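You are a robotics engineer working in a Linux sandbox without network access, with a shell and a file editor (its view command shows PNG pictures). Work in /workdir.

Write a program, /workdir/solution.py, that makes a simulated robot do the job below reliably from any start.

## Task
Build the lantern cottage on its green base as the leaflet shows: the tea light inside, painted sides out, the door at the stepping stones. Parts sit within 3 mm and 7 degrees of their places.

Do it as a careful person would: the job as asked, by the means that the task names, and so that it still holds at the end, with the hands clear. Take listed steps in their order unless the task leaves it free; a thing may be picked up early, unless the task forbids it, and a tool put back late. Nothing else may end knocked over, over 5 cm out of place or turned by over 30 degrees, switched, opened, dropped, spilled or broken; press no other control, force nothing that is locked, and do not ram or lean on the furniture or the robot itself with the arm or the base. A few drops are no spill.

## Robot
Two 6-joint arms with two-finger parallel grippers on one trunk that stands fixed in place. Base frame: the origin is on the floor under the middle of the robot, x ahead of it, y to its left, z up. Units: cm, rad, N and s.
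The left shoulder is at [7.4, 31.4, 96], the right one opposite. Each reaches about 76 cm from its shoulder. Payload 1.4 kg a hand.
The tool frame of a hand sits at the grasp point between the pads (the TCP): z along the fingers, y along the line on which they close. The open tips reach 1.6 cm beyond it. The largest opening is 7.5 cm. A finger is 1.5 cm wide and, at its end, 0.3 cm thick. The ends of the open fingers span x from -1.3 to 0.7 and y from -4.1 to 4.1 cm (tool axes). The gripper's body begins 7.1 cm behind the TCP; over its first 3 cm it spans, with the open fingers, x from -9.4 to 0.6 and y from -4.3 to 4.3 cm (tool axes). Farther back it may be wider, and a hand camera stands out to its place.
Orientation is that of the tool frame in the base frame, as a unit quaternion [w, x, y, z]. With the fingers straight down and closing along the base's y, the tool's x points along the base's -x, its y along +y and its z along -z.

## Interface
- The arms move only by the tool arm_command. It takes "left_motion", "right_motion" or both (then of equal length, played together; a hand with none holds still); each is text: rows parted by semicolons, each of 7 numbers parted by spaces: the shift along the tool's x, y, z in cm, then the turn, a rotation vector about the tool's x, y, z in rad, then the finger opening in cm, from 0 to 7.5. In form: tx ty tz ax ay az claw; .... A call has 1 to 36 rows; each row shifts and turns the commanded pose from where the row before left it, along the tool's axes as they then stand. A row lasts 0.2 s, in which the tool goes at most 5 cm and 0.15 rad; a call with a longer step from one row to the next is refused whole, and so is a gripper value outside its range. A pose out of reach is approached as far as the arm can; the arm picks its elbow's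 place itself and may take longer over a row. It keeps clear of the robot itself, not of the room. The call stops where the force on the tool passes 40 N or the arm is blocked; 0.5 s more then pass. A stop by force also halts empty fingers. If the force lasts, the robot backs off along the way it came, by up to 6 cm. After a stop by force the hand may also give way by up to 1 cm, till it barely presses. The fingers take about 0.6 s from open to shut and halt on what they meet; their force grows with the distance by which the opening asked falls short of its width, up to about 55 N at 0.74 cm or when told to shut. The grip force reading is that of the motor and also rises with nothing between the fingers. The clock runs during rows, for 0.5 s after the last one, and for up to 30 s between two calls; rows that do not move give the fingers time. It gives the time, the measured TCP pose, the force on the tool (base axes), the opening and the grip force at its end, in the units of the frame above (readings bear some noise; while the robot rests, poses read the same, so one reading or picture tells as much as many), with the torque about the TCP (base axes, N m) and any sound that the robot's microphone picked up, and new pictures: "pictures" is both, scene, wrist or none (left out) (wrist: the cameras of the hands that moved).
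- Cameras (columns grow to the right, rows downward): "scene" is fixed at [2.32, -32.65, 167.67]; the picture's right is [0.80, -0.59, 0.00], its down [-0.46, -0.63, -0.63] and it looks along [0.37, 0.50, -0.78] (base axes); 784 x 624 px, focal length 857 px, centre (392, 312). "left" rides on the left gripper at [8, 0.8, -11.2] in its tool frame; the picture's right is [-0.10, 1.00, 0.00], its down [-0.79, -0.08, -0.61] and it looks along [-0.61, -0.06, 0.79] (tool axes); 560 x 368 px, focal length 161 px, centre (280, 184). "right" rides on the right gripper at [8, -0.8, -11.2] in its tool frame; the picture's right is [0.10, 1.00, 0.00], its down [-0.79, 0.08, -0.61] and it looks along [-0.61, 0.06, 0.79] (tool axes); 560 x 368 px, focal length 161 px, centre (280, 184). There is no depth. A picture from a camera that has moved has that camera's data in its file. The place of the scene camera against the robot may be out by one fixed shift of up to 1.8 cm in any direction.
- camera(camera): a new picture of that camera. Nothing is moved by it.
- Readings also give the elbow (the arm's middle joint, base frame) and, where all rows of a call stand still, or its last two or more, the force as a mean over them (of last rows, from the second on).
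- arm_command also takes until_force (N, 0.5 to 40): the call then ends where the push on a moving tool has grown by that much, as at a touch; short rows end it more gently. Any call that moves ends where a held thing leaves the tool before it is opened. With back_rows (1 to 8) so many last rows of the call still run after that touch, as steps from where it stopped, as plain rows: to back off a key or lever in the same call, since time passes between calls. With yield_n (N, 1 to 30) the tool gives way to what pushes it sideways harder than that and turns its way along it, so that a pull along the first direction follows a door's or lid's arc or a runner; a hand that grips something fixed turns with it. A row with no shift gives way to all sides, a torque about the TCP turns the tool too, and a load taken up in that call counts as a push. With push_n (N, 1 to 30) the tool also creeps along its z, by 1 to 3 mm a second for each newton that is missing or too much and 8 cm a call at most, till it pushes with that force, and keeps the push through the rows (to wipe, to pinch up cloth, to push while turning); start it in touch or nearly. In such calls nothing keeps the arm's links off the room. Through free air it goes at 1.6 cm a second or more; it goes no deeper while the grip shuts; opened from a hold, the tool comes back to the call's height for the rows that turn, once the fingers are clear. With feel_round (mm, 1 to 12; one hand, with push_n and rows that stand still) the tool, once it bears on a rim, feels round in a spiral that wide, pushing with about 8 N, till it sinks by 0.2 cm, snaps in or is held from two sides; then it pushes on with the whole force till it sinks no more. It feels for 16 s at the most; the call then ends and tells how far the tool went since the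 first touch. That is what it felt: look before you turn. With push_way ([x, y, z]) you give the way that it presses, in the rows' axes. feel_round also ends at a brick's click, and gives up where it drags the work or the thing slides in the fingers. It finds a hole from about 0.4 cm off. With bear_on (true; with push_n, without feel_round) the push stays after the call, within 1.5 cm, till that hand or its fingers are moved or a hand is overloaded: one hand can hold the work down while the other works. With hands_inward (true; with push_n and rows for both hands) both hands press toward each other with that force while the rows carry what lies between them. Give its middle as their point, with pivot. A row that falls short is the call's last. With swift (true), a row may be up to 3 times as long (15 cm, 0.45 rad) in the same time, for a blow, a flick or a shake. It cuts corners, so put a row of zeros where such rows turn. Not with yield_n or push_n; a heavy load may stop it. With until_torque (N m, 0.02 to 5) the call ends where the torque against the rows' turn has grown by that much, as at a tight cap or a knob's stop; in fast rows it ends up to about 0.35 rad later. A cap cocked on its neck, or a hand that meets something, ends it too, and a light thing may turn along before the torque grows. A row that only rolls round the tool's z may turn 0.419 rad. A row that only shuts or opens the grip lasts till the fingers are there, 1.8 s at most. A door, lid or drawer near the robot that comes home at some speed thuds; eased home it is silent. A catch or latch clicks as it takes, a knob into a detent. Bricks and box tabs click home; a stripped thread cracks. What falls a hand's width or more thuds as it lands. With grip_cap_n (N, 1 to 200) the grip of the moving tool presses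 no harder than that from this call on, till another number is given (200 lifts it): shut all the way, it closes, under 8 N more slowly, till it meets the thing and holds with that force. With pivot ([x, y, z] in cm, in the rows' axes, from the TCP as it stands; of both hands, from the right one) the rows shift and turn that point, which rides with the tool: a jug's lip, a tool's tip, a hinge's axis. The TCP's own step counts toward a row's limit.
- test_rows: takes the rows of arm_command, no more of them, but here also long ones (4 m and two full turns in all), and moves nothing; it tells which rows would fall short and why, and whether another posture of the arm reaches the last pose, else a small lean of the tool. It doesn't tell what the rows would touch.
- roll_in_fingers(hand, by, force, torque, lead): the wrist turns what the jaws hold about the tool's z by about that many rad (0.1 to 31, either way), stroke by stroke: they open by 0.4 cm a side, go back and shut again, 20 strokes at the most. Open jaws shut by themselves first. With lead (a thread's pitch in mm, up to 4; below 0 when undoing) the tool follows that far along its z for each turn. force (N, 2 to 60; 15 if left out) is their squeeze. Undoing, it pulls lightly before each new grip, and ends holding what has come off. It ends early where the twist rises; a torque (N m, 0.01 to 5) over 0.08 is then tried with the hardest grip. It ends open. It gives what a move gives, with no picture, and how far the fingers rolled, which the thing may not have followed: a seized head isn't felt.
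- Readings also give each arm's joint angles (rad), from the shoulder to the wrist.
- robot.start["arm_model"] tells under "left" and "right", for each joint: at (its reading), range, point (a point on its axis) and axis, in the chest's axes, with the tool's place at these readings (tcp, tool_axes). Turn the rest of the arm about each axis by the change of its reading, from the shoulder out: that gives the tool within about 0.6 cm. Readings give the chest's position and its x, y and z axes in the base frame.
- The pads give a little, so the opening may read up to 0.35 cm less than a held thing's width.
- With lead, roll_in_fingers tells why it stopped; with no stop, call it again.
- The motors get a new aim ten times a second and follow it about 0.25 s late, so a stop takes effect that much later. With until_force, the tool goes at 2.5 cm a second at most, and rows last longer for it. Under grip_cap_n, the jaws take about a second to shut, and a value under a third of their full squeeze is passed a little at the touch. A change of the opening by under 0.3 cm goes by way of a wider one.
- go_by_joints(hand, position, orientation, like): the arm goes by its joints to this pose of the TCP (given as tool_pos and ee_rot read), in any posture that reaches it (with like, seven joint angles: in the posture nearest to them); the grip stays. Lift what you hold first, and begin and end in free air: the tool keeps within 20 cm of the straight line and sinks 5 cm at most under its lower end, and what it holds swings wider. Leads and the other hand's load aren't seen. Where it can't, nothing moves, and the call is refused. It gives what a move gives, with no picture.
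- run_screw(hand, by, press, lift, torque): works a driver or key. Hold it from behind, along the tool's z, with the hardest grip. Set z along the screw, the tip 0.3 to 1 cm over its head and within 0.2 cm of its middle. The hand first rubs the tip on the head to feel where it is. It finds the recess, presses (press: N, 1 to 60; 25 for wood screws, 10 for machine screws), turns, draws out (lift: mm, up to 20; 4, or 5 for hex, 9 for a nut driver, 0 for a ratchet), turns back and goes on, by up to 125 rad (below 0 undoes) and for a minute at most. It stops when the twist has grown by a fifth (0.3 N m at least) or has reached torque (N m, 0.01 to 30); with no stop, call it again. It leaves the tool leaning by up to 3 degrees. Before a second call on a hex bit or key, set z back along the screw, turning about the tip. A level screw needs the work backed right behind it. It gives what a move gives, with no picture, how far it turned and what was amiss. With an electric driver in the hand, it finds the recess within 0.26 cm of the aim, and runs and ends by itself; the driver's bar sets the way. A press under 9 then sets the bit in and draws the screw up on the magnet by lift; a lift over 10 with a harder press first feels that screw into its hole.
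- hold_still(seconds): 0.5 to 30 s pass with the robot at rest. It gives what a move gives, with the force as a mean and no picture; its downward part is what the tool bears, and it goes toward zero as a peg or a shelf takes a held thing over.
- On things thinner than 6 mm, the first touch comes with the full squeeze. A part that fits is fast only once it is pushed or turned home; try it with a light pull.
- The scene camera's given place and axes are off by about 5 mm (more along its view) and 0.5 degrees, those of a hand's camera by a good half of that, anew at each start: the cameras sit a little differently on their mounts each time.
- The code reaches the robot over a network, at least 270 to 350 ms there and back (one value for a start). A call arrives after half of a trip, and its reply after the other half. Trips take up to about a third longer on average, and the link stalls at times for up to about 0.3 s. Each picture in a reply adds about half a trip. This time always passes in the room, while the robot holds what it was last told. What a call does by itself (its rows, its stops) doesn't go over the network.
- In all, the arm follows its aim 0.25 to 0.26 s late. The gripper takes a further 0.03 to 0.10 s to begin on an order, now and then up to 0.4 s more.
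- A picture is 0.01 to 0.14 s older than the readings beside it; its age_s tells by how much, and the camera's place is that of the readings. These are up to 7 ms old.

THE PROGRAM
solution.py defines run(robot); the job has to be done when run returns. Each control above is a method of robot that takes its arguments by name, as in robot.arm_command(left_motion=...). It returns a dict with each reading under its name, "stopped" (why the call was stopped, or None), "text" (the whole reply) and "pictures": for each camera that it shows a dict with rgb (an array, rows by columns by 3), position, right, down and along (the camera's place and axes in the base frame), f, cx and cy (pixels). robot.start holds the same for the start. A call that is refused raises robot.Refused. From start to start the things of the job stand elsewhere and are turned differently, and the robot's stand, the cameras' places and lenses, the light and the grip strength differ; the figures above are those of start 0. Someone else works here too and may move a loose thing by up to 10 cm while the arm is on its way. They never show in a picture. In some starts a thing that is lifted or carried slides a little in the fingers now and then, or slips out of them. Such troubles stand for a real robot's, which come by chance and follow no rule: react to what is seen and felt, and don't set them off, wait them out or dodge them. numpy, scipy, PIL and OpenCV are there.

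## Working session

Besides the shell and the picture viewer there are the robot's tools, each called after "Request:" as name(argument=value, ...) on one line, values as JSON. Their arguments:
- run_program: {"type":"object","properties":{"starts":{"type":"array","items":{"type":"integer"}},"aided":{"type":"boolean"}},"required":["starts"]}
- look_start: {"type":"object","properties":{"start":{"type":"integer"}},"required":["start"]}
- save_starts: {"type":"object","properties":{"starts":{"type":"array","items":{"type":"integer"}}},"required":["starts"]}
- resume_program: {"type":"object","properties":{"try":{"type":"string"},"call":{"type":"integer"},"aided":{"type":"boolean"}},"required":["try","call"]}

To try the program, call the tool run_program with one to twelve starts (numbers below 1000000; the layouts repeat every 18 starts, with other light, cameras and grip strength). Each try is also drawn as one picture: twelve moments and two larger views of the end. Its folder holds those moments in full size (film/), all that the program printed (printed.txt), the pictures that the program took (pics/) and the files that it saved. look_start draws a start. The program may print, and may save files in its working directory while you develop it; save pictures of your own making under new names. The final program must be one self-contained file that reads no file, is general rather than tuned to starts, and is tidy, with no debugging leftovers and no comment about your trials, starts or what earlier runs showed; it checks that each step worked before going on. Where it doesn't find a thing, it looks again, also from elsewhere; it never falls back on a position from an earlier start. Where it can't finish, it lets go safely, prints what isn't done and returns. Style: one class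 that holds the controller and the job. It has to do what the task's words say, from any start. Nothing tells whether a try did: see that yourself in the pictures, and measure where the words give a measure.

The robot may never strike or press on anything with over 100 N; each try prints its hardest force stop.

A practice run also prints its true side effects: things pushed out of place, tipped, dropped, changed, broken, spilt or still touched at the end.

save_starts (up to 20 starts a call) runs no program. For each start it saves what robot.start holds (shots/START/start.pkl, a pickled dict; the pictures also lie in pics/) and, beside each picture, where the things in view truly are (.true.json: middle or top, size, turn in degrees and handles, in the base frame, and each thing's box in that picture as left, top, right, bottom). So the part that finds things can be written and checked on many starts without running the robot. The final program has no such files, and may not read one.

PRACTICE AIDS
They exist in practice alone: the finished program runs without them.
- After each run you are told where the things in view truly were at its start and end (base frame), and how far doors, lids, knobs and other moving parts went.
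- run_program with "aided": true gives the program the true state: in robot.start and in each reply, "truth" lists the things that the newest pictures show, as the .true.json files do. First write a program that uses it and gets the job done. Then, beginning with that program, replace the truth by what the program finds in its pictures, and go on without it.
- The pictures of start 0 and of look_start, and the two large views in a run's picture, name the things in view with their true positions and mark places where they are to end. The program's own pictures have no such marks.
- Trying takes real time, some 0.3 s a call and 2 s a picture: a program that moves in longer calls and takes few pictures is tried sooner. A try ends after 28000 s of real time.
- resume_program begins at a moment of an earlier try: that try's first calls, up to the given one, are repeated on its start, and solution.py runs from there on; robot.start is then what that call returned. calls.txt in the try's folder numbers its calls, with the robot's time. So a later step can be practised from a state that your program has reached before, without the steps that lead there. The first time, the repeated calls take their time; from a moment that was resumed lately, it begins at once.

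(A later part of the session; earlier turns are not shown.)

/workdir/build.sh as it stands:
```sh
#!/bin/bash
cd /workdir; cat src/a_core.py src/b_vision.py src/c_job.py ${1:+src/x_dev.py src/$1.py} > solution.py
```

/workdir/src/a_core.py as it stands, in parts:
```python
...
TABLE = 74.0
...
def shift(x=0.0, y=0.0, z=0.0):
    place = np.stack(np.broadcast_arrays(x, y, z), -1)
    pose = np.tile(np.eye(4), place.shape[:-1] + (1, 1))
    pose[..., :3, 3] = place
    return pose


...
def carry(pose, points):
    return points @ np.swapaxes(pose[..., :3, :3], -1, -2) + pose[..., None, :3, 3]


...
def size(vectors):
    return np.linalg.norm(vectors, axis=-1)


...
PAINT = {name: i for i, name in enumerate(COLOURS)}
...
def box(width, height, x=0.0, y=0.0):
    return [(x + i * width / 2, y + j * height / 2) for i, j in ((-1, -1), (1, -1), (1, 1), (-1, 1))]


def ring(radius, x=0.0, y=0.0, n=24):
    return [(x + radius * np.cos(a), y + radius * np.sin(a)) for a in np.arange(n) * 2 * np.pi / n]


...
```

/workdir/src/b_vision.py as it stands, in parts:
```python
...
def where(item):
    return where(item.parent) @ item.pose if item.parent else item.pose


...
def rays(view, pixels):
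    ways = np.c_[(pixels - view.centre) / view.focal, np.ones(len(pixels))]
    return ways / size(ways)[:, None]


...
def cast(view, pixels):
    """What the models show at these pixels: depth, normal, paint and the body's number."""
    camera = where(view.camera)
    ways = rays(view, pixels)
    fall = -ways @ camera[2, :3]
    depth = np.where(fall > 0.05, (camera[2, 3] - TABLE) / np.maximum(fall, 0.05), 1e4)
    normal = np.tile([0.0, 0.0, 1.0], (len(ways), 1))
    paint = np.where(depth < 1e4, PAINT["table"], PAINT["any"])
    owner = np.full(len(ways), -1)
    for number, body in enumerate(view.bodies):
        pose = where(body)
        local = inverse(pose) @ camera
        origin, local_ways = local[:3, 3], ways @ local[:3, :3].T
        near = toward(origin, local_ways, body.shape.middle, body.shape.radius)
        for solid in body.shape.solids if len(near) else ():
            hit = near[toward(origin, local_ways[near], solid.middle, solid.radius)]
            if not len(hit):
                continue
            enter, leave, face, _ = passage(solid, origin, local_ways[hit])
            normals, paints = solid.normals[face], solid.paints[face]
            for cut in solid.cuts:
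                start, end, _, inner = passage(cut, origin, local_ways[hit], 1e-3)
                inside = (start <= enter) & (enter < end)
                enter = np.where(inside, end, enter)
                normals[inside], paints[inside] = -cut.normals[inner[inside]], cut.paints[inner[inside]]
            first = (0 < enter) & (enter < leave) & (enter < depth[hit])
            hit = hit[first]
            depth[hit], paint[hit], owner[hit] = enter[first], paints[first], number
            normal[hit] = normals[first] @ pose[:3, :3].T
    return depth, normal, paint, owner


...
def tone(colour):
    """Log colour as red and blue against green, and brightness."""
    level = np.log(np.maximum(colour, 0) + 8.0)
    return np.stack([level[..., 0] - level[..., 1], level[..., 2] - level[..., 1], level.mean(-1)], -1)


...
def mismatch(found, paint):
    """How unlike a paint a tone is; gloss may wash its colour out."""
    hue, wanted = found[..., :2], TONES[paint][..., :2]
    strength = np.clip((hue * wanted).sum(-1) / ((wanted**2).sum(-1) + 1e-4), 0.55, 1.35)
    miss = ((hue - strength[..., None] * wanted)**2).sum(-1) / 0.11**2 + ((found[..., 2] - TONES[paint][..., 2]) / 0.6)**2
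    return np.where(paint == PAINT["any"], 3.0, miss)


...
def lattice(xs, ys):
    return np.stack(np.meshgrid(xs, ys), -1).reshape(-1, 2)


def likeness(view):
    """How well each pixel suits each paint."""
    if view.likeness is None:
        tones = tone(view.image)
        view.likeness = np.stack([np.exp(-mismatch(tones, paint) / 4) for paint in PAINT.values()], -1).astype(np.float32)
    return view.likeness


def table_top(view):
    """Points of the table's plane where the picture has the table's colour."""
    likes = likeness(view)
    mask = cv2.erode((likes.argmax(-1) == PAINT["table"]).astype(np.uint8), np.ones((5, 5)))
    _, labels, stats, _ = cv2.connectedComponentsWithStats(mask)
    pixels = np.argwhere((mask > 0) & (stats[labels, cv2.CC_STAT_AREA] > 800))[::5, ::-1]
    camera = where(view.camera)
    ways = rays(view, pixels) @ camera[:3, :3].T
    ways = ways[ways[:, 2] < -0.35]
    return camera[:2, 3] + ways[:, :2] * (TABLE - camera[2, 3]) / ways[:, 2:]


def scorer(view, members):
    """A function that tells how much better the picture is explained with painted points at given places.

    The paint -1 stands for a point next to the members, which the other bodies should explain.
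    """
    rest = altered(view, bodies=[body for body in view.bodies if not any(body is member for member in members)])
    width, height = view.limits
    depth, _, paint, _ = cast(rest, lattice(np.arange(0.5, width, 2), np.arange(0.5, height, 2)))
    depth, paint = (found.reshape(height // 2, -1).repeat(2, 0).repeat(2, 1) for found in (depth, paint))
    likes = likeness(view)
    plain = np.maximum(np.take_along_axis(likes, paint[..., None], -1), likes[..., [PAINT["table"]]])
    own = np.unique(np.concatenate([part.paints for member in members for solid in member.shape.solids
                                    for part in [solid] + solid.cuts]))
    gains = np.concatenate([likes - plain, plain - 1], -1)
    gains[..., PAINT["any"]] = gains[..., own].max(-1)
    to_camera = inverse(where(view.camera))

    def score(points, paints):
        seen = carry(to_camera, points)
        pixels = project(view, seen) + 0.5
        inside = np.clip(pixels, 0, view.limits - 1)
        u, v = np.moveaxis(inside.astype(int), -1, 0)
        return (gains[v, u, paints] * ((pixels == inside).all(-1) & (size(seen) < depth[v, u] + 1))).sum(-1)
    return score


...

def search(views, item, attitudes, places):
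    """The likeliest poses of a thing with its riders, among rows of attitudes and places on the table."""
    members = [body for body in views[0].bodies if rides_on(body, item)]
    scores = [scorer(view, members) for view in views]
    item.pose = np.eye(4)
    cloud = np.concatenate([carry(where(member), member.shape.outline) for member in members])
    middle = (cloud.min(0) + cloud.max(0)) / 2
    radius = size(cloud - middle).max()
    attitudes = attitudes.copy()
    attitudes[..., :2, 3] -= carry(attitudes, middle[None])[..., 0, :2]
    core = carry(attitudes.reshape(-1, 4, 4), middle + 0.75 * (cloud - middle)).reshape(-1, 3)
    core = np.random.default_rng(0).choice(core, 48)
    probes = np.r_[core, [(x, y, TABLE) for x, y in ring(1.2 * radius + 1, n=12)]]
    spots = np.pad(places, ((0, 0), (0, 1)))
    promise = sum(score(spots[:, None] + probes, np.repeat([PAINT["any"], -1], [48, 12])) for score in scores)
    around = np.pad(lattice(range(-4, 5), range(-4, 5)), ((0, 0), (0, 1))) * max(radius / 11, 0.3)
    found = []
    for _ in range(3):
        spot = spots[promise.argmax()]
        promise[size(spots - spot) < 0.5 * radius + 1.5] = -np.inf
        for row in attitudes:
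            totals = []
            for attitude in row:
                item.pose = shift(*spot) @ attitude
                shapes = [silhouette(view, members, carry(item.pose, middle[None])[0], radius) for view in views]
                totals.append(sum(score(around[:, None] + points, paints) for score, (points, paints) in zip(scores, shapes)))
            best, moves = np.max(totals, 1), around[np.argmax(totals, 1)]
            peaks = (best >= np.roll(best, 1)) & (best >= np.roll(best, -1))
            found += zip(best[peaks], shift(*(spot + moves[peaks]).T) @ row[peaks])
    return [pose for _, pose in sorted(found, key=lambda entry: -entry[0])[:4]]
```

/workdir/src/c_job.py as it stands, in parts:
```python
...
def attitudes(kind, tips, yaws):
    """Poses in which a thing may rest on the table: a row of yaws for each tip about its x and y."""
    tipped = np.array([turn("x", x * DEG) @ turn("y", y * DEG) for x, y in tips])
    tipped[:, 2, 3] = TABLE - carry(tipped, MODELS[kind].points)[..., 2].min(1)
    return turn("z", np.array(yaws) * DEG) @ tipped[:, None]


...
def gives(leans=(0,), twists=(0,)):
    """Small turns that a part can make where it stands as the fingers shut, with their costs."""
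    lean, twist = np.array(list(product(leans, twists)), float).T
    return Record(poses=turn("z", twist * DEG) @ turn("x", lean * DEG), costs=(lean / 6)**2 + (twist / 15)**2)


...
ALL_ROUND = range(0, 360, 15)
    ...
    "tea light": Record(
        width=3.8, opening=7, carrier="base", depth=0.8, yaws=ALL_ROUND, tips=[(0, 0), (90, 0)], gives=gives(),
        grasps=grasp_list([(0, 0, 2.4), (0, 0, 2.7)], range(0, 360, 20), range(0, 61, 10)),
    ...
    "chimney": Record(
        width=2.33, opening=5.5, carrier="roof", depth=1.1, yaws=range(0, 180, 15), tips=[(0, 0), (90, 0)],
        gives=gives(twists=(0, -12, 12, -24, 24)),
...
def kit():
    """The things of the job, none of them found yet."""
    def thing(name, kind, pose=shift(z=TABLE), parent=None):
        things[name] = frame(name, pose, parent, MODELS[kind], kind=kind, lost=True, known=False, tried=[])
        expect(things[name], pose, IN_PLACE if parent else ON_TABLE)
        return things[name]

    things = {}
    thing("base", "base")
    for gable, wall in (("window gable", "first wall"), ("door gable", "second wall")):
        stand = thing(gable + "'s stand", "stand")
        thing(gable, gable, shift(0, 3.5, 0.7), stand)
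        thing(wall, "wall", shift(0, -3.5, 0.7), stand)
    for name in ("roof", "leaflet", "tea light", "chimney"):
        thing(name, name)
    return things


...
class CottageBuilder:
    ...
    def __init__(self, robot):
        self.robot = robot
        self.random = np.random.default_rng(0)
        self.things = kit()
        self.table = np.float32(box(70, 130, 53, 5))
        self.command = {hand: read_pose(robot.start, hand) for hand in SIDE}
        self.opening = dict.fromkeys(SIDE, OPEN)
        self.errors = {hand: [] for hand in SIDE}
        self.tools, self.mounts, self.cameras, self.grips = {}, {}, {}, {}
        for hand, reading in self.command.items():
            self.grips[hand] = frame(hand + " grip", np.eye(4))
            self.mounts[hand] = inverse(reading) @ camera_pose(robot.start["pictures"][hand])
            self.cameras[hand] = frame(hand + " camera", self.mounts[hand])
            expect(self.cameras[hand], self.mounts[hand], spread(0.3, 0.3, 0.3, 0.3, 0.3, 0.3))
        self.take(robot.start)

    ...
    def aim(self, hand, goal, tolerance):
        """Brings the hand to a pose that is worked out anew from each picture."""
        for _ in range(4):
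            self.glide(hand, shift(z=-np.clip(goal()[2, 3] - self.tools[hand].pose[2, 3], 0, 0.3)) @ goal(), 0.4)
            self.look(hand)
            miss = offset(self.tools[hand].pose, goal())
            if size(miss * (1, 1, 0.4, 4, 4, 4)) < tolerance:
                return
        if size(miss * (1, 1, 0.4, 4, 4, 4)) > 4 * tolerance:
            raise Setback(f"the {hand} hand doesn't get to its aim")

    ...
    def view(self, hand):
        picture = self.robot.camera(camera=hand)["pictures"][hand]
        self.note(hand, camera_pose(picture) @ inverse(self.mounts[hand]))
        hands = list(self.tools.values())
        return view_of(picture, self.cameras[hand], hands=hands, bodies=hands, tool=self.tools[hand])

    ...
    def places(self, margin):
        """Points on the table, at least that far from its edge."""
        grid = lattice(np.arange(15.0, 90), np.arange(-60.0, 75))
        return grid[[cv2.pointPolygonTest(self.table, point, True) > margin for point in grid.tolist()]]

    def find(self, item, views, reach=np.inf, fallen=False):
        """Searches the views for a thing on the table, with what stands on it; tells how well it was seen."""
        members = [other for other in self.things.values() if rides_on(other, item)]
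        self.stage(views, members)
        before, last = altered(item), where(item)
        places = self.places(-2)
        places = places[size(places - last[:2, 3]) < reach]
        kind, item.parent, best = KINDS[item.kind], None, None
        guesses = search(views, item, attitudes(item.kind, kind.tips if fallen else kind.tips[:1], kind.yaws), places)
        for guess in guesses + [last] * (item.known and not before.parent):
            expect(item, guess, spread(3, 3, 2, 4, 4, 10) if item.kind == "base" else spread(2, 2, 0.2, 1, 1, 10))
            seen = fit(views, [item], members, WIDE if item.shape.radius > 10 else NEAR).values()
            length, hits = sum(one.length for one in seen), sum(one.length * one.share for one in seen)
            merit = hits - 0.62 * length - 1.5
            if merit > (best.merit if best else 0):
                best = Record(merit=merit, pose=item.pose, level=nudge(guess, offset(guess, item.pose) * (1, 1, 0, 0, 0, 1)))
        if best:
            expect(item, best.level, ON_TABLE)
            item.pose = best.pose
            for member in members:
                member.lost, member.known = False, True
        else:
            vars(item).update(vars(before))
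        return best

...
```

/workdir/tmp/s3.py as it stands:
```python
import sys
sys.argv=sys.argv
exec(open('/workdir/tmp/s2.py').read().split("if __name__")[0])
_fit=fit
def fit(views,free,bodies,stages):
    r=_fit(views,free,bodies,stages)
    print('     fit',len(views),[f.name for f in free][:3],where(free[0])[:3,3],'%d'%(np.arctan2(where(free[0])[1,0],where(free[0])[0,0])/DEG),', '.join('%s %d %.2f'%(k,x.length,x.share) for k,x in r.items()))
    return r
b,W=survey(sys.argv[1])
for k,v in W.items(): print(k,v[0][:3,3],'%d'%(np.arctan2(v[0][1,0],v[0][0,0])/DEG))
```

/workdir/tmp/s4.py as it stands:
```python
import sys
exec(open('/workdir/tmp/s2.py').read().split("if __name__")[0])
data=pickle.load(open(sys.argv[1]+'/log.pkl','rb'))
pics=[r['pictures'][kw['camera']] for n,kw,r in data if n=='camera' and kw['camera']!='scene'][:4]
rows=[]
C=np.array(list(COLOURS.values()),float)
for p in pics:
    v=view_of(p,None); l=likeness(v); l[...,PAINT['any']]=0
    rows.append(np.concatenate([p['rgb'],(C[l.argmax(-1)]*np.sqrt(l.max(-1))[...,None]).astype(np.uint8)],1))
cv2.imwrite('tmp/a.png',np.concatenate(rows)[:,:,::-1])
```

View /workdir/tmp/a.png

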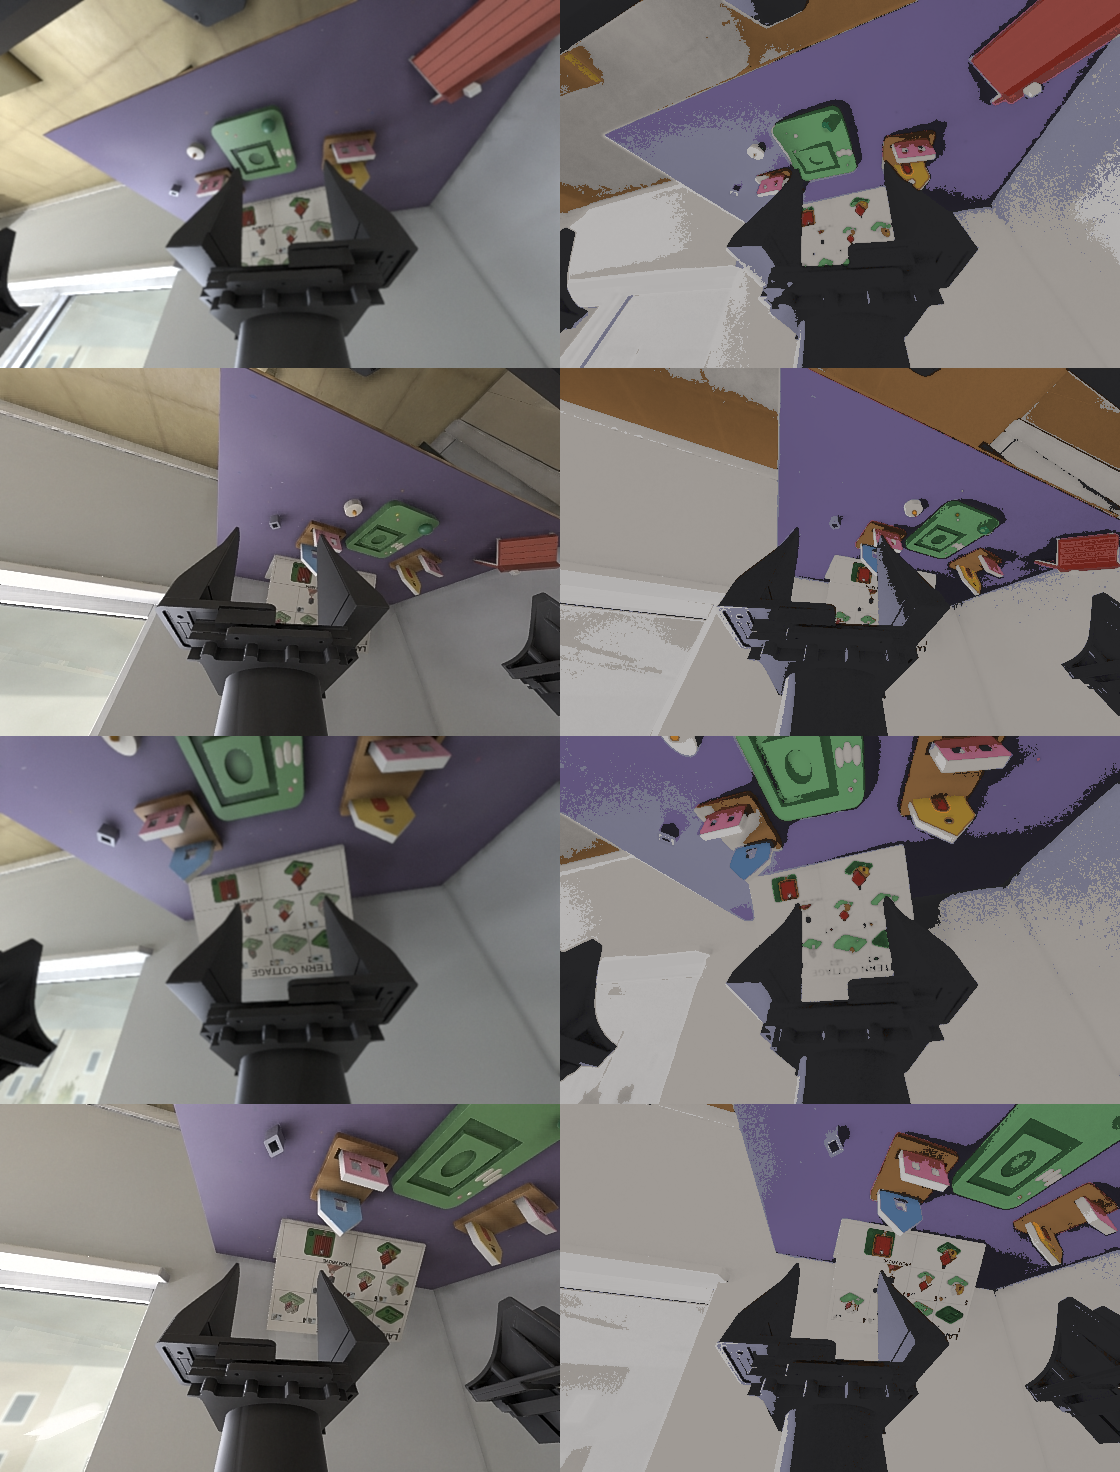

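```bash
cd /workdir; python - <<'E'
p='src/b_vision.py'; s=open(p).read()
s=s.replace('''    """How well each pixel suits each paint."""
    if view.likeness is None:
        tones = tone(view.image)
        view.likeness = np.stack([np.exp(-mismatch(tones, paint) / 4) for paint in PAINT.values()], -1).astype(np.float32)
''','''    """How well each pixel suits each paint; one on the table must also be like those around it."""
    if view.likeness is None:
        tones = tone(cv2.GaussianBlur(view.image, (0, 0), 0.6))
        view.likeness = np.stack([np.exp(-mismatch(tones, paint) / 4) for paint in PAINT.values()], -1).astype(np.float32)
        around = tone(cv2.medianBlur(view.image.astype(np.uint8), 41))
        view.likeness[..., PAINT["table"]] *= np.exp(-(((tones - around) / (0.09, 0.12, 0.25))**2).sum(-1))
''')
s=s.replace('''    mask = cv2.erode((likes.argmax(-1) == PAINT["table"]).astype(np.uint8), np.ones((5, 5)))
''','''    mask = (likes[..., PAINT["table"]] > 0.5) & (tone(view.image)[..., :2] > (0.02, 0.13)).all(-1)
    mask = cv2.erode(mask.astype(np.uint8), np.ones((5, 5)))
''').replace('''    likes = likeness(view)
    mask = (likes[..., PAINT["table"]] > 0.5)''','''    mask = (likeness(view)[..., PAINT["table"]] > 0.5)''')
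s=s.replace('''    own = np.unique(np.concatenate([part.paints for member in members for solid in member.shape.solids
                                    for part in [solid] + solid.cuts]))
    gains = np.concatenate([likes - plain, plain - 1], -1)
    gains[..., PAINT["any"]] = gains[..., own].max(-1)
''','''    gains = np.concatenate([likes - plain, plain - 1], -1)
''')
s=s.replace('''    core = carry(attitudes.reshape(-1, 4, 4), middle + 0.75 * (cloud - middle)).reshape(-1, 3)
    core = np.random.default_rng(0).choice(core, 48)
    probes = np.r_[core, [(x, y, TABLE) for x, y in ring(1.2 * radius + 1, n=12)]]
    spots = np.pad(places, ((0, 0), (0, 1)))
    promise = sum(score(spots[:, None] + probes, np.repeat([PAINT["any"], -1], [48, 12])) for score in scores)
''','''    spots = np.pad(places, ((0, 0), (0, 1)))
    promise = sum(score(spots[:, None] + [(x, y, TABLE) for x, y in ring(1.2 * radius + 1)], -1) for score in scores)
    for member in members:
        shape = member.shape
        core = carry(attitudes.reshape(-1, 4, 4) @ where(member), 0.75 * shape.outline + 0.25 * shape.middle)
        core = np.random.default_rng(0).choice(core.reshape(-1, 3), 32)
        promise += sum(np.maximum(score(spots[:, None] + core, shape.solids[0].paints[-2]),
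                                  0.6 * score(spots[:, None] + core, PAINT["white"])) for score in scores)
''')
s=s.replace("    for _ in range(3):\n        spot = spots","    for _ in range(4):\n        spot = spots")
open(p,'w').write(s)
p='src/c_job.py'; s=open(p).read()
s=s.replace('''            length, hits = sum(one.length for one in seen), sum(one.length * one.share for one in seen)
            merit = hits - 0.62 * length - 1.5
            if merit > (best.merit if best else 0):
''','''            merit = sum(one.length * (one.share - (0.35 if item.kind == "leaflet" else 0.6)) for one in seen) - 1.5
            if merit > (best.merit if best else 0) and all(one.share > 0.5 for one in seen if one.length > 30 and len(seen) > 1):
''')
s=s.replace('''    thing("base", "base")
''','''    thing("base", "base")
    thing("leaflet", "leaflet")
''').replace('("roof", "leaflet", "tea light", "chimney")','("roof", "tea light", "chimney")')
open(p,'w').write(s)
E
(python tmp/s2.py runs/008_start{1,2,3,4,5,6,7,8,9,10,11} > tmp/o1.txt 2>&1 &  python tmp/s2.py runs/009_start{12,13,14,15,16,18,19,21,22,24,27} > tmp/o2.txt 2>&1; wait); grep -hv '^  look' tmp/o1.txt tmp/o2.txt
```

```text
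_start1 base 2.2 0  <<<< | leafle 3.2 0  <<<< | window 2.4 0  <<<< | first  2.4 0  <<<< | door g 2.2 0  <<<< | second 2.2 0  <<<< | roof 2.2 1  <<<< | tea li 2.3 0  <<<< | chimne 2.2 1  <<<< table [ 33. -45.] [105.  55.] 20s
_start2 base 0.3 0 | leafle 0.5 0 | window 0.3 0 | first  0.3 0 | door g 0.5 0 | second 0.4 0 | roof 0.5 0 | tea li 0.3 0 | chimne 0.2 -1 table [ 26. -33.] [86. 63.] 19s
_start3 base 0.5 0 | leafle 0.7 0 | window 0.5 0 | first  0.4 0 | door g 0.5 0 | second 0.5 0 | roof 0.7 -1 | tea li 0.3 0 | chimne 0.4 -3 table [ 31. -29.] [90. 48.] 21s
_start4 base 0.1 0 | leafle 0.2 0 | window 0.2 0 | first  0.2 0 | door g 0.2 0 | second 0.2 0 | roof 0.2 0 | tea li 0.2 0 | chimne 0.2 -1 table [ 31. -38.] [88. 57.] 24s
_start5 base 0.7 0 | leafle 0.8 1 | window 0.7 0 | first  0.7 0 | door g 0.6 0 | second 0.6 0 | roof 0.6 0 | tea li 0.7 0 | chimne 0.7 0 table [ 26. -27.] [86. 65.] 18s
_start6 base 0.1 0 | leafle 0.2 0 | window 0.2 0 | first  0.2 0 | door g 0.1 0 | second 0.1 0 | roof 0.2 0 | tea li 0.2 0 | chimne 0.2 0 table [ 31. -38.] [91. 59.] 19s
_start7 base 1.1 0 | leafle 1.2 0 | window 1.0 0 | first  0.9 0 | door g 1.3 0 | second 1.2 1 | roof 1.4 1  <<<< | tea li 0.8 0 | chimne 1.1 2 table [ 25. -42.] [82. 54.] 22s
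_start8 base 0.1 0 | leafle 0.2 0 | window 0.2 0 | first  0.1 0 | door g 0.0 0 | second 0.1 0 | roof 0.1 0 | tea li 0.1 0 | chimney LOST table [ 26. -32.] [86. 64.] 19s
_start9 base 1.5 0  <<<< | leafle 3.7 -1  <<<< | window 2.1 1  <<<< | first  2.1 0  <<<< | door g 4.1 1  <<<< | second 4.0 1  <<<< | roof LOST | tea light LOST | chimney LOST table [ 33. -44.] [104.  60.] 16s
start10 base 0.1 0 | leafle 0.2 0 | window 0.1 0 | first  0.1 0 | door g 0.1 0 | second 0.1 0 | roof 0.1 0 | tea light LOST | chimne 0.0 0 table [ 26. -43.] [86. 53.] 21s
start11 base 0.5 0 | leafle 0.6 -1 | window 0.7 0 | first  0.7 0 | door g 0.7 0 | second 0.8 0 | roof 0.7 0 | tea light LOST | chimne 0.7 -1 table [ 21. -28.] [78. 66.] 22s
start12 base 0.9 0 | leafle 1.0 0 | window 1.1 0 | first  1.1 0 | door g 1.1 0 | second 1.0 0 | roof 0.8 -1 | tea li 1.0 0 | chimne 0.9 -1 table [ 25. -32.] [82. 64.] 21s
start13 base 0.1 0 | leafle 0.2 0 | window 0.2 0 | first  0.3 0 | door g 0.1 0 | second 0.1 0 | roof 0.2 0 | tea li 0.3 0 | chimne 0.2 0 table [ 26. -33.] [86. 63.] 20s
start14 base 1.0 0 | leafle 0.3 0 | window 0.7 0 | first  0.8 0 | door g 0.8 0 | second 1.0 0 | roof 0.8 0 | tea light LOST | chimney LOST table [ 31. -36.] [93. 61.] 22s
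start15 base 0.3 0 | leafle 0.2 1 | window 0.3 0 | first  0.4 0 | door g 0.2 0 | second 0.3 0 | roof 0.3 0 | tea light LOST | chimney LOST table [ 27. -48.] [85. 46.] 19s
start16 base 0.2 0 | leafle 0.2 0 | window 0.2 0 | first  0.1 0 | door g 0.1 0 | second 0.1 0 | roof 0.3 0 | tea li 0.2 0 | chimne 0.1 -1 table [ 26. -37.] [87. 59.] 19s
start18 base 2.3 0  <<<< | leafle 7.3 -5  <<<< | window 2.0 -1  <<<< | first  2.5 -3  <<<< | door gable LOST | second wall LOST | roof LOST | tea light LOST | chimney LOST table [ 31. -25.] [103.  83.] 18s
start19 base 0.3 0 | leafle 0.6 0 | window 0.5 0 | first  0.5 0 | door g 0.3 0 | second 0.3 0 | roof 0.2 0 | tea li 0.4 0 | chimne 0.3 0 table [ 31. -41.] [89. 54.] 19s
start21 base 0.4 0 | leafle 0.8 -1 | window 0.5 0 | first  0.4 0 | door g 0.5 0 | second 0.6 0 | roof 0.7 -1 | tea light LOST | chimne 0.3 -2 table [ 31. -48.] [92. 48.] 22s
start22 base 1.2 1 | leafle 1.7 0  <<<< | window 1.2 0 | first  1.3 0  <<<< | door g 1.2 0 | second 1.2 0 | roof LOST | tea li 1.1 0 | chimne 1.0 -7  <<<< table [ 31. -36.] [96. 65.] 20s
start24 base 0.1 0 | leafle 0.3 0 | window 0.0 0 | first  0.1 0 | door g 0.3 0 | second 0.3 0 | roof 0.4 0 | tea li 0.1 0 | chimne 0.1 -2 table [ 32. -38.] [92. 59.] 16s
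start27 base 1.5 0  <<<< | leafle 3.7 1  <<<< | window 2.3 1  <<<< | first  2.4 0  <<<< | door g 2.5 1  <<<< | second 2.3 1  <<<< | roof 2.1 1  <<<< | tea light LOST | chimne 2.1 -3  <<<< table [ 33. -42.] [106.  61.] 21s
```

```bash
cd /workdir; sed -i 's/for guess in guesses + \[last\] \* (item.known and not before.parent):/for guess in guesses + [before.prior] * (item.known and not before.parent):/' src/c_job.py; for r in 008_start10 009_start15 009_start14 008_start8; do python tmp/s3.py runs/$r 2>&1 | cut -c1-130 | grep -E "^ +fit 4 .'(tea|chim)|^(tea|chim)"; done
```

```text
     fit 4 ['tea light'] [ 54.43 -43.77  73.79] -89 tea light 105 0.16
     fit 4 ['tea light'] [ 54.41 -43.74  73.78] 14 tea light 105 0.17
     fit 4 ['tea light'] [ 54.43 -43.75  73.78] -30 tea light 104 0.16
     fit 4 ['tea light'] [ 54.4  -43.7   73.81] -62 tea light 105 0.16
     fit 4 ['chimney'] [ 57.62 -10.    73.96] 83 chimney 71 0.85
     fit 4 ['chimney'] [ 57.62 -10.    73.96] 173 chimney 71 0.85
     fit 4 ['chimney'] [ 61.31 -17.07  73.81] 74 chimney 49 0.31
     fit 4 ['chimney'] [ 61.31 -17.06  73.81] 164 chimney 49 0.31
chimney [ 57.5 -10.   74. ] 174
tea light [ 37.2 -19.4  74. ] 150
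chimney [ 38.  -19.5  74. ] 6
tea light [ 31.3 -30.6  74. ] -68
     fit 4 ['tea light'] [ 43.56 -24.65  74.15] 90 tea light 115 0.88
     fit 4 ['tea light'] [ 43.56 -24.66  74.15] 131 tea light 115 0.87
     fit 4 ['tea light'] [ 43.56 -24.65  74.15] 29 tea light 115 0.87
     fit 4 ['tea light'] [ 43.56 -24.65  74.15] -47 tea light 116 0.86
     fit 4 ['chimney'] [71.57 57.27 73.94] 18 chimney 39 0.25
     fit 4 ['chimney'] [71.57 57.27 73.94] 108 chimney 39 0.25
     fit 4 ['chimney'] [79.53 57.27 74.01] 0 chimney 47 0.24
     fit 4 ['chimney'] [79.53 57.27 74.01] 90 chimney 47 0.24
chimney [35.5 -8.8 74. ] 39
tea light [ 43.9 -24.6  74. ] 18
     fit 4 ['tea light'] [36.43 -6.92 74.03] 164 tea light 67 0.89
     fit 4 ['tea light'] [36.44 -6.92 74.03] 134 tea light 66 0.90
     fit 4 ['tea light'] [36.44 -6.92 74.03] 44 tea light 65 0.88
     fit 4 ['tea light'] [36.44 -6.92 74.03] -30 tea light 65 0.87
     fit 4 ['chimney'] [ 78.73 -14.05  74.04] 67 chimney 20 0.54
     fit 4 ['chimney'] [ 78.73 -14.05  74.04] 157 chimney 20 0.54
     fit 4 ['chimney'] [ 79.47 -14.4   73.97] 62 chimney 19 0.54
     fit 4 ['chimney'] [ 79.47 -14.4   73.97] 152 chimney 19 0.54
chimney [60.6  5.5 74. ] 121
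tea light [36.3 -7.  74. ] 100
```

```bash
cd /workdir; python - <<'E'
p='src/b_vision.py'; s=open(p).read()
s=s.replace('''            peaks = (best >= np.roll(best, 1)) & (best >= np.roll(best, -1))
            found += zip(best[peaks], shift(*(spot + moves[peaks]).T) @ row[peaks])
    return [pose for _, pose in sorted(found, key=lambda entry: -entry[0])[:4]]
''','''            peaks = [i for i in np.argsort(-best) if best[i] >= max(best[i - 1], best[(i + 1) % len(best)])]
            found += [(best[i], shift(*(spot + moves[i])) @ row[i]) for i in peaks[:1 + int(radius / 3)]]
    return [pose for _, pose in sorted(found, key=lambda entry: -entry[0])[:5]]
''')
s=s.replace("ring(1.2 * radius + 1)]","ring(1.2 * radius + 1, n=32)]")
s=s.replace("    for _ in range(4):\n        spot = spots","    for _ in range(3 if radius > 4 else 7):\n        spot = spots")
open(p,'w').write(s)
p='src/c_job.py'; s=open(p).read()
s=s.replace("places = self.places(-2)\n","places = self.places(1)\n")
s=s.replace("yaws=ALL_ROUND, tips=[(0, 0), (90, 0)], gives=gives(),","yaws=range(0, 360, 45), tips=[(0, 0), (90, 0)], gives=gives(),")
s=s.replace("yaws=range(0, 180, 15), tips=[(0, 0), (90, 0)]","yaws=range(0, 180, 20), tips=[(0, 0), (90, 0)]")
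open(p,'w').write(s)
E
(python tmp/s2.py runs/008_start{1,2,3,4,5,6,7,8,9,10,11} > tmp/o1.txt 2>&1 &  python tmp/s2.py runs/009_start{12,13,14,15,16,18,19,21,22,24,27} > tmp/o2.txt 2>&1; wait); grep -hv '^  look' tmp/o1.txt tmp/o2.txt | grep -E 'LOST|<<<|rror'
```

```text
_start3 base 0.4 0 | leaflet LOST | window 0.4 0 | first  0.4 0 | door g 0.5 0 | second 0.5 0 | roof 0.6 0 | tea li 0.3 0 | chimne 0.5 -1 table [ 32. -29.] [90. 48.] 13s
_start8 base 0.1 0 | leafle 0.2 0 | window 0.2 0 | first  0.1 0 | door g 0.0 0 | second 0.1 0 | roof 0.1 0 | tea li 0.2 0 | chimney LOST table [ 26. -33.] [86. 64.] 22s
_start9 base 0.3 0 | leafle 0.3 0 | window 0.2 0 | first  0.3 0 | door g 0.0 0 | second 0.1 0 | roof 0.2 0 | tea li 0.3 0 | chimney LOST table [ 31. -43.] [92. 54.] 22s
start15 base 0.3 0 | leafle 0.2 1 | window 0.3 0 | first  0.4 0 | door g 0.2 0 | second 0.3 0 | roof 0.3 0 | tea li 0.6 0 | chimne 0.5 6  <<<< table [ 27. -48.] [85. 46.] 13s
start19 base 0.3 0 | leaflet LOST | window 0.5 0 | first  0.5 0 | door g 0.3 0 | second 0.3 0 | roof 0.3 0 | tea li 0.4 0 | chimne 0.3 4 table [ 31. -41.] [89. 54.] 19s
start27 base 0.2 0 | leafle 0.2 0 | window 0.1 0 | first  0.2 0 | door g 0.0 0 | second 0.1 0 | roof 0.1 0 | tea light LOST | chimne 0.2 -2 table [ 31. -41.] [91. 53.] 21s
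```

```bash
cd /workdir; (python tmp/s3.py runs/008_start3 2>&1 | cut -c1-130 | grep -E "^ +fit . .'(leaf)|^(leaf)") & (python tmp/s3.py runs/008_start9 2>&1 | cut -c1-130 | grep -E "^ +fit . .'(chim)|^(chim)"); wait;  python tmp/s3.py runs/009_start27 2>&1 | cut -c1-130 | grep -E "^ +fit . .'(tea)|^(tea)"; python tmp/s4.py runs/008_start8
```

```text
     fit 3 ['leaflet'] [ 45.74 -35.62  74.12] -104 leaflet 320 0.10
     fit 3 ['leaflet'] [ 44.64 -33.74  73.67] -123 leaflet 162 0.14
     fit 3 ['leaflet'] [ 40.41 -36.96  74.48] -87 leaflet 141 0.14
     fit 3 ['leaflet'] [27.52 20.92 73.64] -95 leaflet 137 0.07
     fit 3 ['leaflet'] [26.37 26.38 73.67] -119 leaflet 0 0.00
leaflet [80.9 -7.6 74. ] -91
     fit 4 ['chimney'] [36.96 -7.4  73.92] -5 chimney 98 0.56
     fit 4 ['chimney'] [62.57 -0.3  74.04] 5 chimney 41 0.15
     fit 4 ['chimney'] [37.04 -7.53 73.89] -1 chimney 97 0.55
     fit 4 ['chimney'] [ 84.56 -15.11  74.03] 69 chimney 6 0.54
     fit 4 ['chimney'] [58.82 -7.34 73.94] 59 chimney 47 0.17
chimney [36.5 -7.5 74. ] 118
     fit 4 ['tea light'] [ 49.69 -16.05  73.94] -90 tea light 18 0.18
     fit 4 ['tea light'] [ 53.6  -19.26  74.02] 134 tea light 38 0.28
     fit 4 ['tea light'] [75.61 28.32 73.92] 0 tea light 9 0.38
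     fit 4 ['tea light'] [ 53.84 -19.96  74.06] -44 tea light 42 0.42
     fit 4 ['tea light'] [36.95 -7.58 74.33] 87 tea light 121 0.24
tea light [ 64.2 -29.7  74. ] -64
```

View /workdir/tmp/a.png

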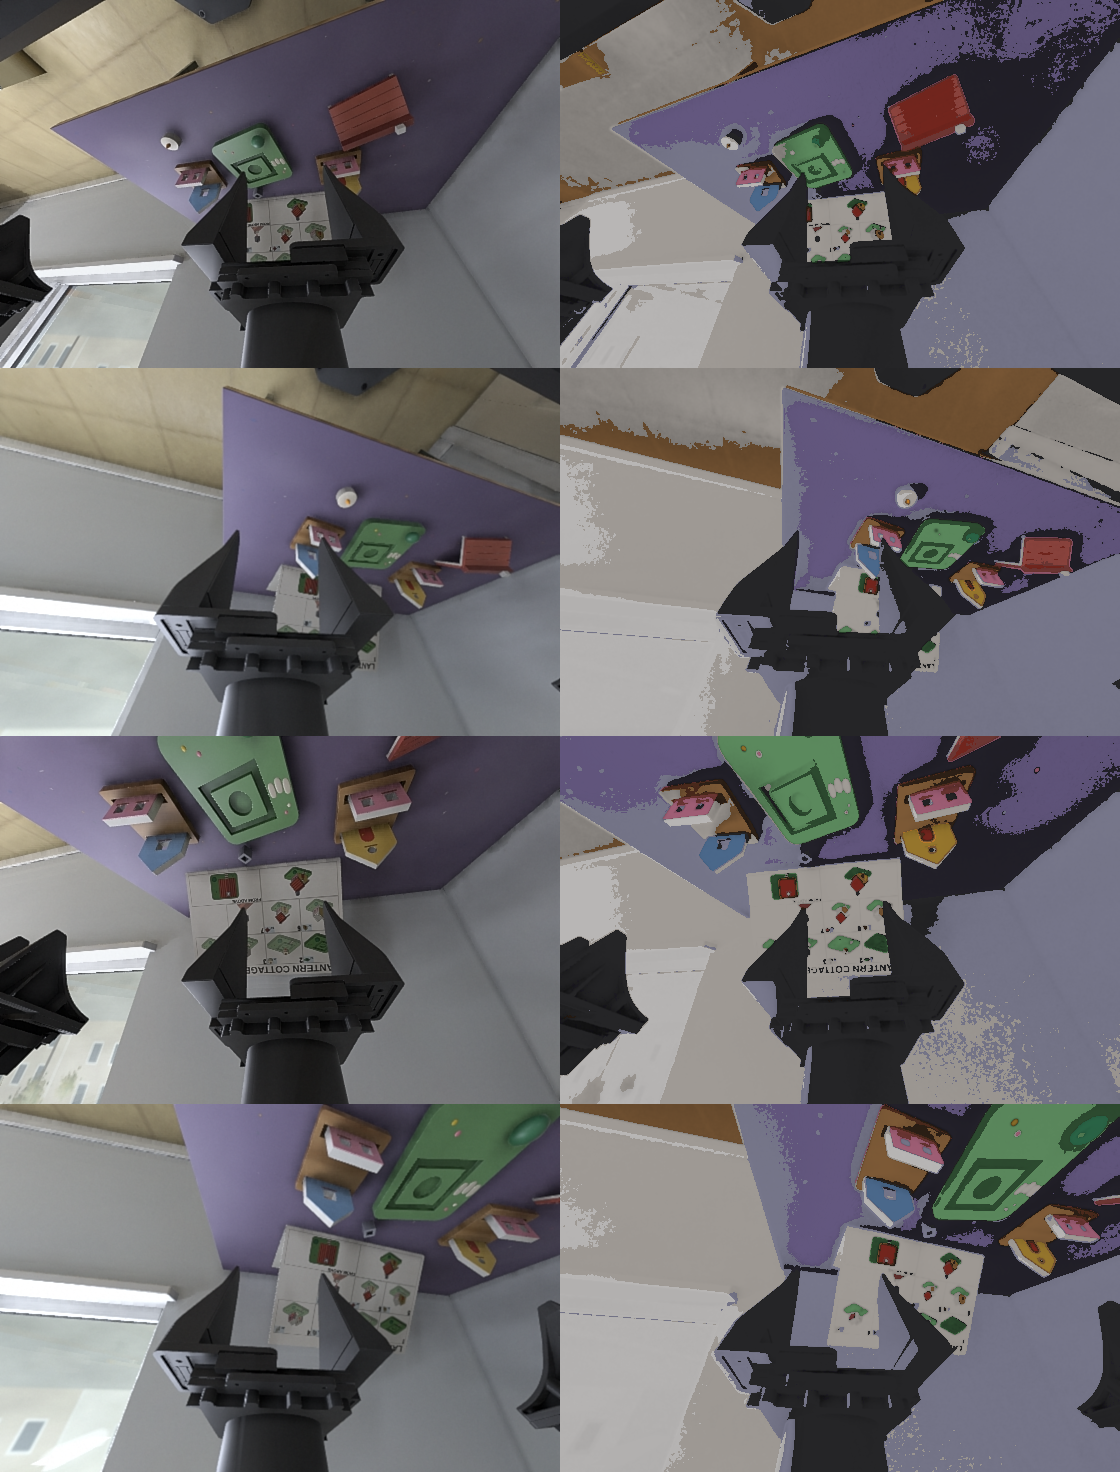

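```bash
cd /workdir; python - <<'E'
p='src/b_vision.py'; s=open(p).read()
s=s.replace('''        around = tone(cv2.medianBlur(view.image.astype(np.uint8), 41))
        view.likeness[..., PAINT["table"]] *= np.exp(-(((tones - around) / (0.09, 0.12, 0.25))**2).sum(-1))
''','''        table = view.likeness[..., PAINT["table"]]
        around = cv2.GaussianBlur(np.dstack([tones, np.ones_like(table)]) * (table[..., None]**3 + 1e-6), (0, 0), 12)
        table *= np.exp(-(((tones - around[..., :3] / around[..., 3:]) / (0.09, 0.13, 0.4))**2).sum(-1))
''')
s=s.replace('''    camera = where(view.camera)
    ways = rays(view, pixels) @ camera[:3, :3].T
    ways = ways[ways[:, 2] < -0.35]
    return camera[:2, 3] + ways[:, :2] * (TABLE - camera[2, 3]) / ways[:, 2:]


def scorer(view, members):
''','''    points = on_table(view, pixels)
    return points[size(points - where(view.camera)[:2, 3]) < 75]


def scorer(view, members, table):
''')
s=s.replace('''def table_top(view):''','''def on_table(view, pixels):
    camera = where(view.camera)
    ways = rays(view, pixels) @ camera[:3, :3].T
    return camera[:2, 3] + ways[:, :2] * (TABLE - camera[2, 3]) / np.minimum(ways[:, 2:], -0.01)


def inside(outline, points):
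    """How far points lie inside a convex outline that runs anticlockwise."""
    run = np.roll(outline, -1, 0) - outline
    normals = run[:, ::-1] * (-1, 1) / size(run)[:, None]
    return (points @ normals.T - (outline * normals).sum(1)).min(-1)


def table_top(view):''')
s=s.replace('''    depth, _, paint, _ = cast(rest, lattice(np.arange(0.5, width, 2), np.arange(0.5, height, 2)))
    depth, paint = (found.reshape(height // 2, -1).repeat(2, 0).repeat(2, 1) for found in (depth, paint))
''','''    grid = lattice(np.arange(0.5, width, 2), np.arange(0.5, height, 2))
    depth, _, paint, _ = cast(rest, grid)
    depth[inside(table, on_table(view, grid)) < 0] = -np.inf
    depth, paint = (found.reshape(height // 2, -1).repeat(2, 0).repeat(2, 1) for found in (depth, paint))
''')
s=s.replace('''        inside = np.clip(pixels, 0, view.limits - 1)
        u, v = np.moveaxis(inside.astype(int), -1, 0)
        return (gains[v, u, paints] * ((pixels == inside).all(-1) & (size(seen) < depth[v, u] + 1))).sum(-1)
''','''        within = np.clip(pixels, 0, view.limits - 1)
        u, v = np.moveaxis(within.astype(int), -1, 0)
        return (gains[v, u, paints] * ((pixels == within).all(-1) & (size(seen) < depth[v, u] + 1))).sum(-1)
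''')
s=s.replace('''                inside = (start <= enter) & (enter < end)
                enter = np.where(inside, end, enter)
                normals[inside], paints[inside] = -cut.normals[inner[inside]], cut.paints[inner[inside]]
''','''                hollow = (start <= enter) & (enter < end)
                enter = np.where(hollow, end, enter)
                normals[hollow], paints[hollow] = -cut.normals[inner[hollow]], cut.paints[inner[hollow]]
''')
s=s.replace("def search(views, item, attitudes, places):","def search(views, item, attitudes, places, table):")
s=s.replace("scorer(view, members) for","scorer(view, members, table) for")
s=s.replace("range(3 if radius > 4 else 7)","range(3 if radius > 4 else 16)")
s=s.replace('''            peaks = [i for i in np.argsort(-best) if best[i] >= max(best[i - 1], best[(i + 1) % len(best)])]
            found += [(best[i], shift(*(spot + moves[i])) @ row[i]) for i in peaks[:1 + int(radius / 3)]]
    return [pose for _, pose in sorted(found, key=lambda entry: -entry[0])[:5]]
''','''            peaks = [i for i in np.argsort(-best) if radius < 4 or best[i] >= max(best[i - 1], best[(i + 1) % len(best)])]
            found += [(best[i], shift(*(spot + moves[i])) @ row[i]) for i in peaks[:3]]
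    return [pose for _, pose in sorted(found, key=lambda entry: -entry[0])[:5 if radius > 4 else 9]]
''')
open(p,'w').write(s)
p='src/c_job.py'; s=open(p).read()
s=s.replace("kind.yaws), places)","kind.yaws), places, self.table)")
s=s.replace("return grid[[cv2.pointPolygonTest(self.table, point, True) > margin for point in grid.tolist()]]","return grid[inside(self.table, grid) > margin]")
s=s.replace("np.float32(box(70, 130, 53, 5))","np.array(box(70, 130, 53, 5))")
s=s.replace("yaws=range(0, 180, 20), tips=[(0, 0), (90, 0)]","yaws=range(0, 180, 36), tips=[(0, 0), (90, 0)]")
s=s.replace("yaws=range(0, 360, 45), tips=[(0, 0), (90, 0)], gives","yaws=range(0, 360, 60), tips=[(0, 0), (90, 0)], gives")
open(p,'w').write(s)
E
(python tmp/s2.py runs/008_start{1,2,3,4,5,6,7,8,9,10,11} > tmp/o1.txt 2>&1 &  python tmp/s2.py runs/009_start{12,13,14,15,16,18,19,21,22,24,27} > tmp/o2.txt 2>&1; wait); grep -hv '^  look' tmp/o1.txt tmp/o2.txt | grep -E 'LOST|<<<|rror'; tail -1 tmp/o1.txt
```

```text
_start3 base 0.4 0 | leaflet LOST | window 0.4 0 | first  0.4 0 | door g 0.5 0 | second 0.5 0 | roof 0.6 0 | tea light LOST | chimney LOST table [ 32. -29.] [91. 48.] 24s
start12 base 0.3 0 | leafle 0.3 0 | window 0.2 0 | first  0.1 0 | door g 0.3 0 | second 0.3 0 | roof 0.4 0 | tea li 0.2 0 | chimney LOST table [ 26. -33.] [87. 63.] 21s
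start18 base 0.3 0 | leafle 0.5 0 | window 0.1 0 | first  0.1 0 | door g 0.4 0 | second 0.4 -1 | roof 0.6 0 | tea li 0.1 0 | chimne 0.1 -6  <<<< table [ 31. -28.] [92. 69.] 26s
start19 base 0.3 0 | leaflet LOST | window 0.5 0 | first  0.5 0 | door g 0.3 0 | second 0.3 0 | roof 0.3 0 | tea li 0.4 0 | chimne 0.3 1 table [ 31. -41.] [86. 54.] 26s
start27 base 0.2 0 | leafle 0.2 0 | window 0.2 0 | first  0.2 0 | door g 0.0 0 | second 0.1 0 | roof 0.1 0 | tea light LOST | chimne 0.3 -1 table [ 31. -41.] [92. 54.] 28s
start11 base 0.2 0 | leafle 0.2 0 | window 0.2 0 | first  0.1 0 | door g 0.2 0 | second 0.3 0 | roof 0.3 0 | tea li 0.3 0 | chimne 0.2 -1 table [ 21. -28.] [83. 68.] 28s
```

```bash
cd /workdir; (python tmp/s3.py runs/008_start3 2>&1 | cut -c1-130 | grep -E "^ +fit . .'(leaf|base|tea)|^(leaf|tea|chim|base)" > tmp/o1.txt) & (python tmp/s3.py runs/009_start19 2>&1 | cut -c1-130 | grep -E "^ +fit . .'(leaf)|^(leaf)" > tmp/o2.txt); wait; cat tmp/o1.txt tmp/o2.txt;  python tmp/s4.py runs/008_start3; python -c "
import cv2;a=cv2.imread('/workdir/tmp/a.png');cv2.imwrite('/workdir/tmp/a.png',cv2.resize(a,None,fx=.7,fy=.7,interpolation=cv2.INTER_AREA))"
```

```text
     fit 1 ['base'] [49.75 -0.79 75.99] -79 base 163 0.55
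     fit 1 ['base'] [48.13 -5.03 75.13] 100 base 175 0.58
     fit 1 ['base'] [48.34 -3.02 74.15] 7 base 150 0.57
     fit 1 ['base'] [81.12 -2.18 73.14] 77 base 44 0.23
     fit 1 ['base'] [84.87  1.08 73.33] -99 base 57 0.21
     fit 1 ['base'] [53.77 -2.7  73.72] -172 base 402 0.87
     fit 1 ['base'] [49.44 -0.93 73.54] 8 base 465 0.40
     fit 1 ['base'] [49.48 -2.76 75.05] 99 base 452 0.43
     fit 1 ['base'] [53.77 -2.7  73.72] -172 base 400 0.87
     fit 1 ['base'] [48.33 -0.25 74.72] 9 base 496 0.38
     fit 1 ['base'] [53.14 -3.21 73.33] -165 base 134 0.90
     fit 1 ['base'] [48.48 -2.04 73.66] 14 base 145 0.49
     fit 1 ['base'] [52.03 -3.48 71.5 ] 101 base 53 0.42
     fit 1 ['base'] [ 45.57 -56.87  72.9 ] -179 base 297 0.04
     fit 1 ['base'] [ 36.69 -53.25  76.01] 0 base 568 0.09
     fit 1 ['base'] [53.15 -3.21 73.32] -165 base 134 0.90
     fit 1 ['base'] [53.27 -3.35 73.67] -165 base 360 0.89
     fit 1 ['base'] [52.59 -1.14 73.85] 13 base 426 0.36
     fit 1 ['base'] [53.59 -3.11 74.73] 108 base 35 0.19
     fit 1 ['base'] [50.99  0.19 74.21] -77 base 513 0.31
     fit 1 ['base'] [53.27 -3.35 73.67] -165 base 360 0.89
     fit 1 ['base'] [53.27 -3.35 73.67] -165 base 360 0.89
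     fit 3 ['base', 'left', 'right'] [54.23 -3.75 74.  ] -166 base 954 0.88
     fit 3 ['leaflet'] [41.22 45.01 73.67] -114 leaflet 132 0.25
     fit 3 ['leaflet'] [29.37 33.38 73.67] -119 leaflet 0 0.00
     fit 3 ['leaflet'] [29.35 34.24 73.65] -95 leaflet 123 0.16
     fit 3 ['leaflet'] [ 27.68 -31.3   73.77] -53 leaflet 106 0.06
     fit 3 ['tea light'] [72.89 -3.41 73.91] 59 tea light 41 0.28
     fit 3 ['tea light'] [72.62 -3.05 74.02] -120 tea light 41 0.28
     fit 3 ['tea light'] [72.62 -2.7  74.03] -60 tea light 41 0.30
     fit 3 ['tea light'] [73.16 -1.99 74.  ] 59 tea light 58 0.39
     fit 3 ['tea light'] [73.22 -1.99 73.99] 119 tea light 58 0.38
     fit 3 ['tea light'] [73.21 -2.01 73.99] 179 tea light 59 0.39
     fit 3 ['tea light'] [72.86 -4.76 74.04] -60 tea light 62 0.32
     fit 3 ['tea light'] [72.64 -5.79 74.15] 179 tea light 62 0.34
     fit 3 ['tea light'] [72.84 -4.75 74.04] 0 tea light 62 0.32
base [54.11 -3.31 74.  ] -167
chimney [ 37.9 -12.   74. ] 53
tea light [ 38.9 -24.9  74. ] 150
leaflet [80.9 -7.6 74. ] -91
     fit 4 ['leaflet'] [ 64.11 -42.24  73.89] -120 leaflet 440 0.10
     fit 4 ['leaflet'] [ 29.61 -34.77  73.69] -53 leaflet 210 0.07
     fit 4 ['leaflet'] [ 28.88 -37.44  73.75] -97 leaflet 182 0.05
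     fit 4 ['leaflet'] [ 64.71 -33.16  73.23] -82 leaflet 417 0.13
     fit 4 ['leaflet'] [56.44 39.53 73.71] -83 leaflet 513 0.11
leaflet [76.6  5.  74. ] -91
```

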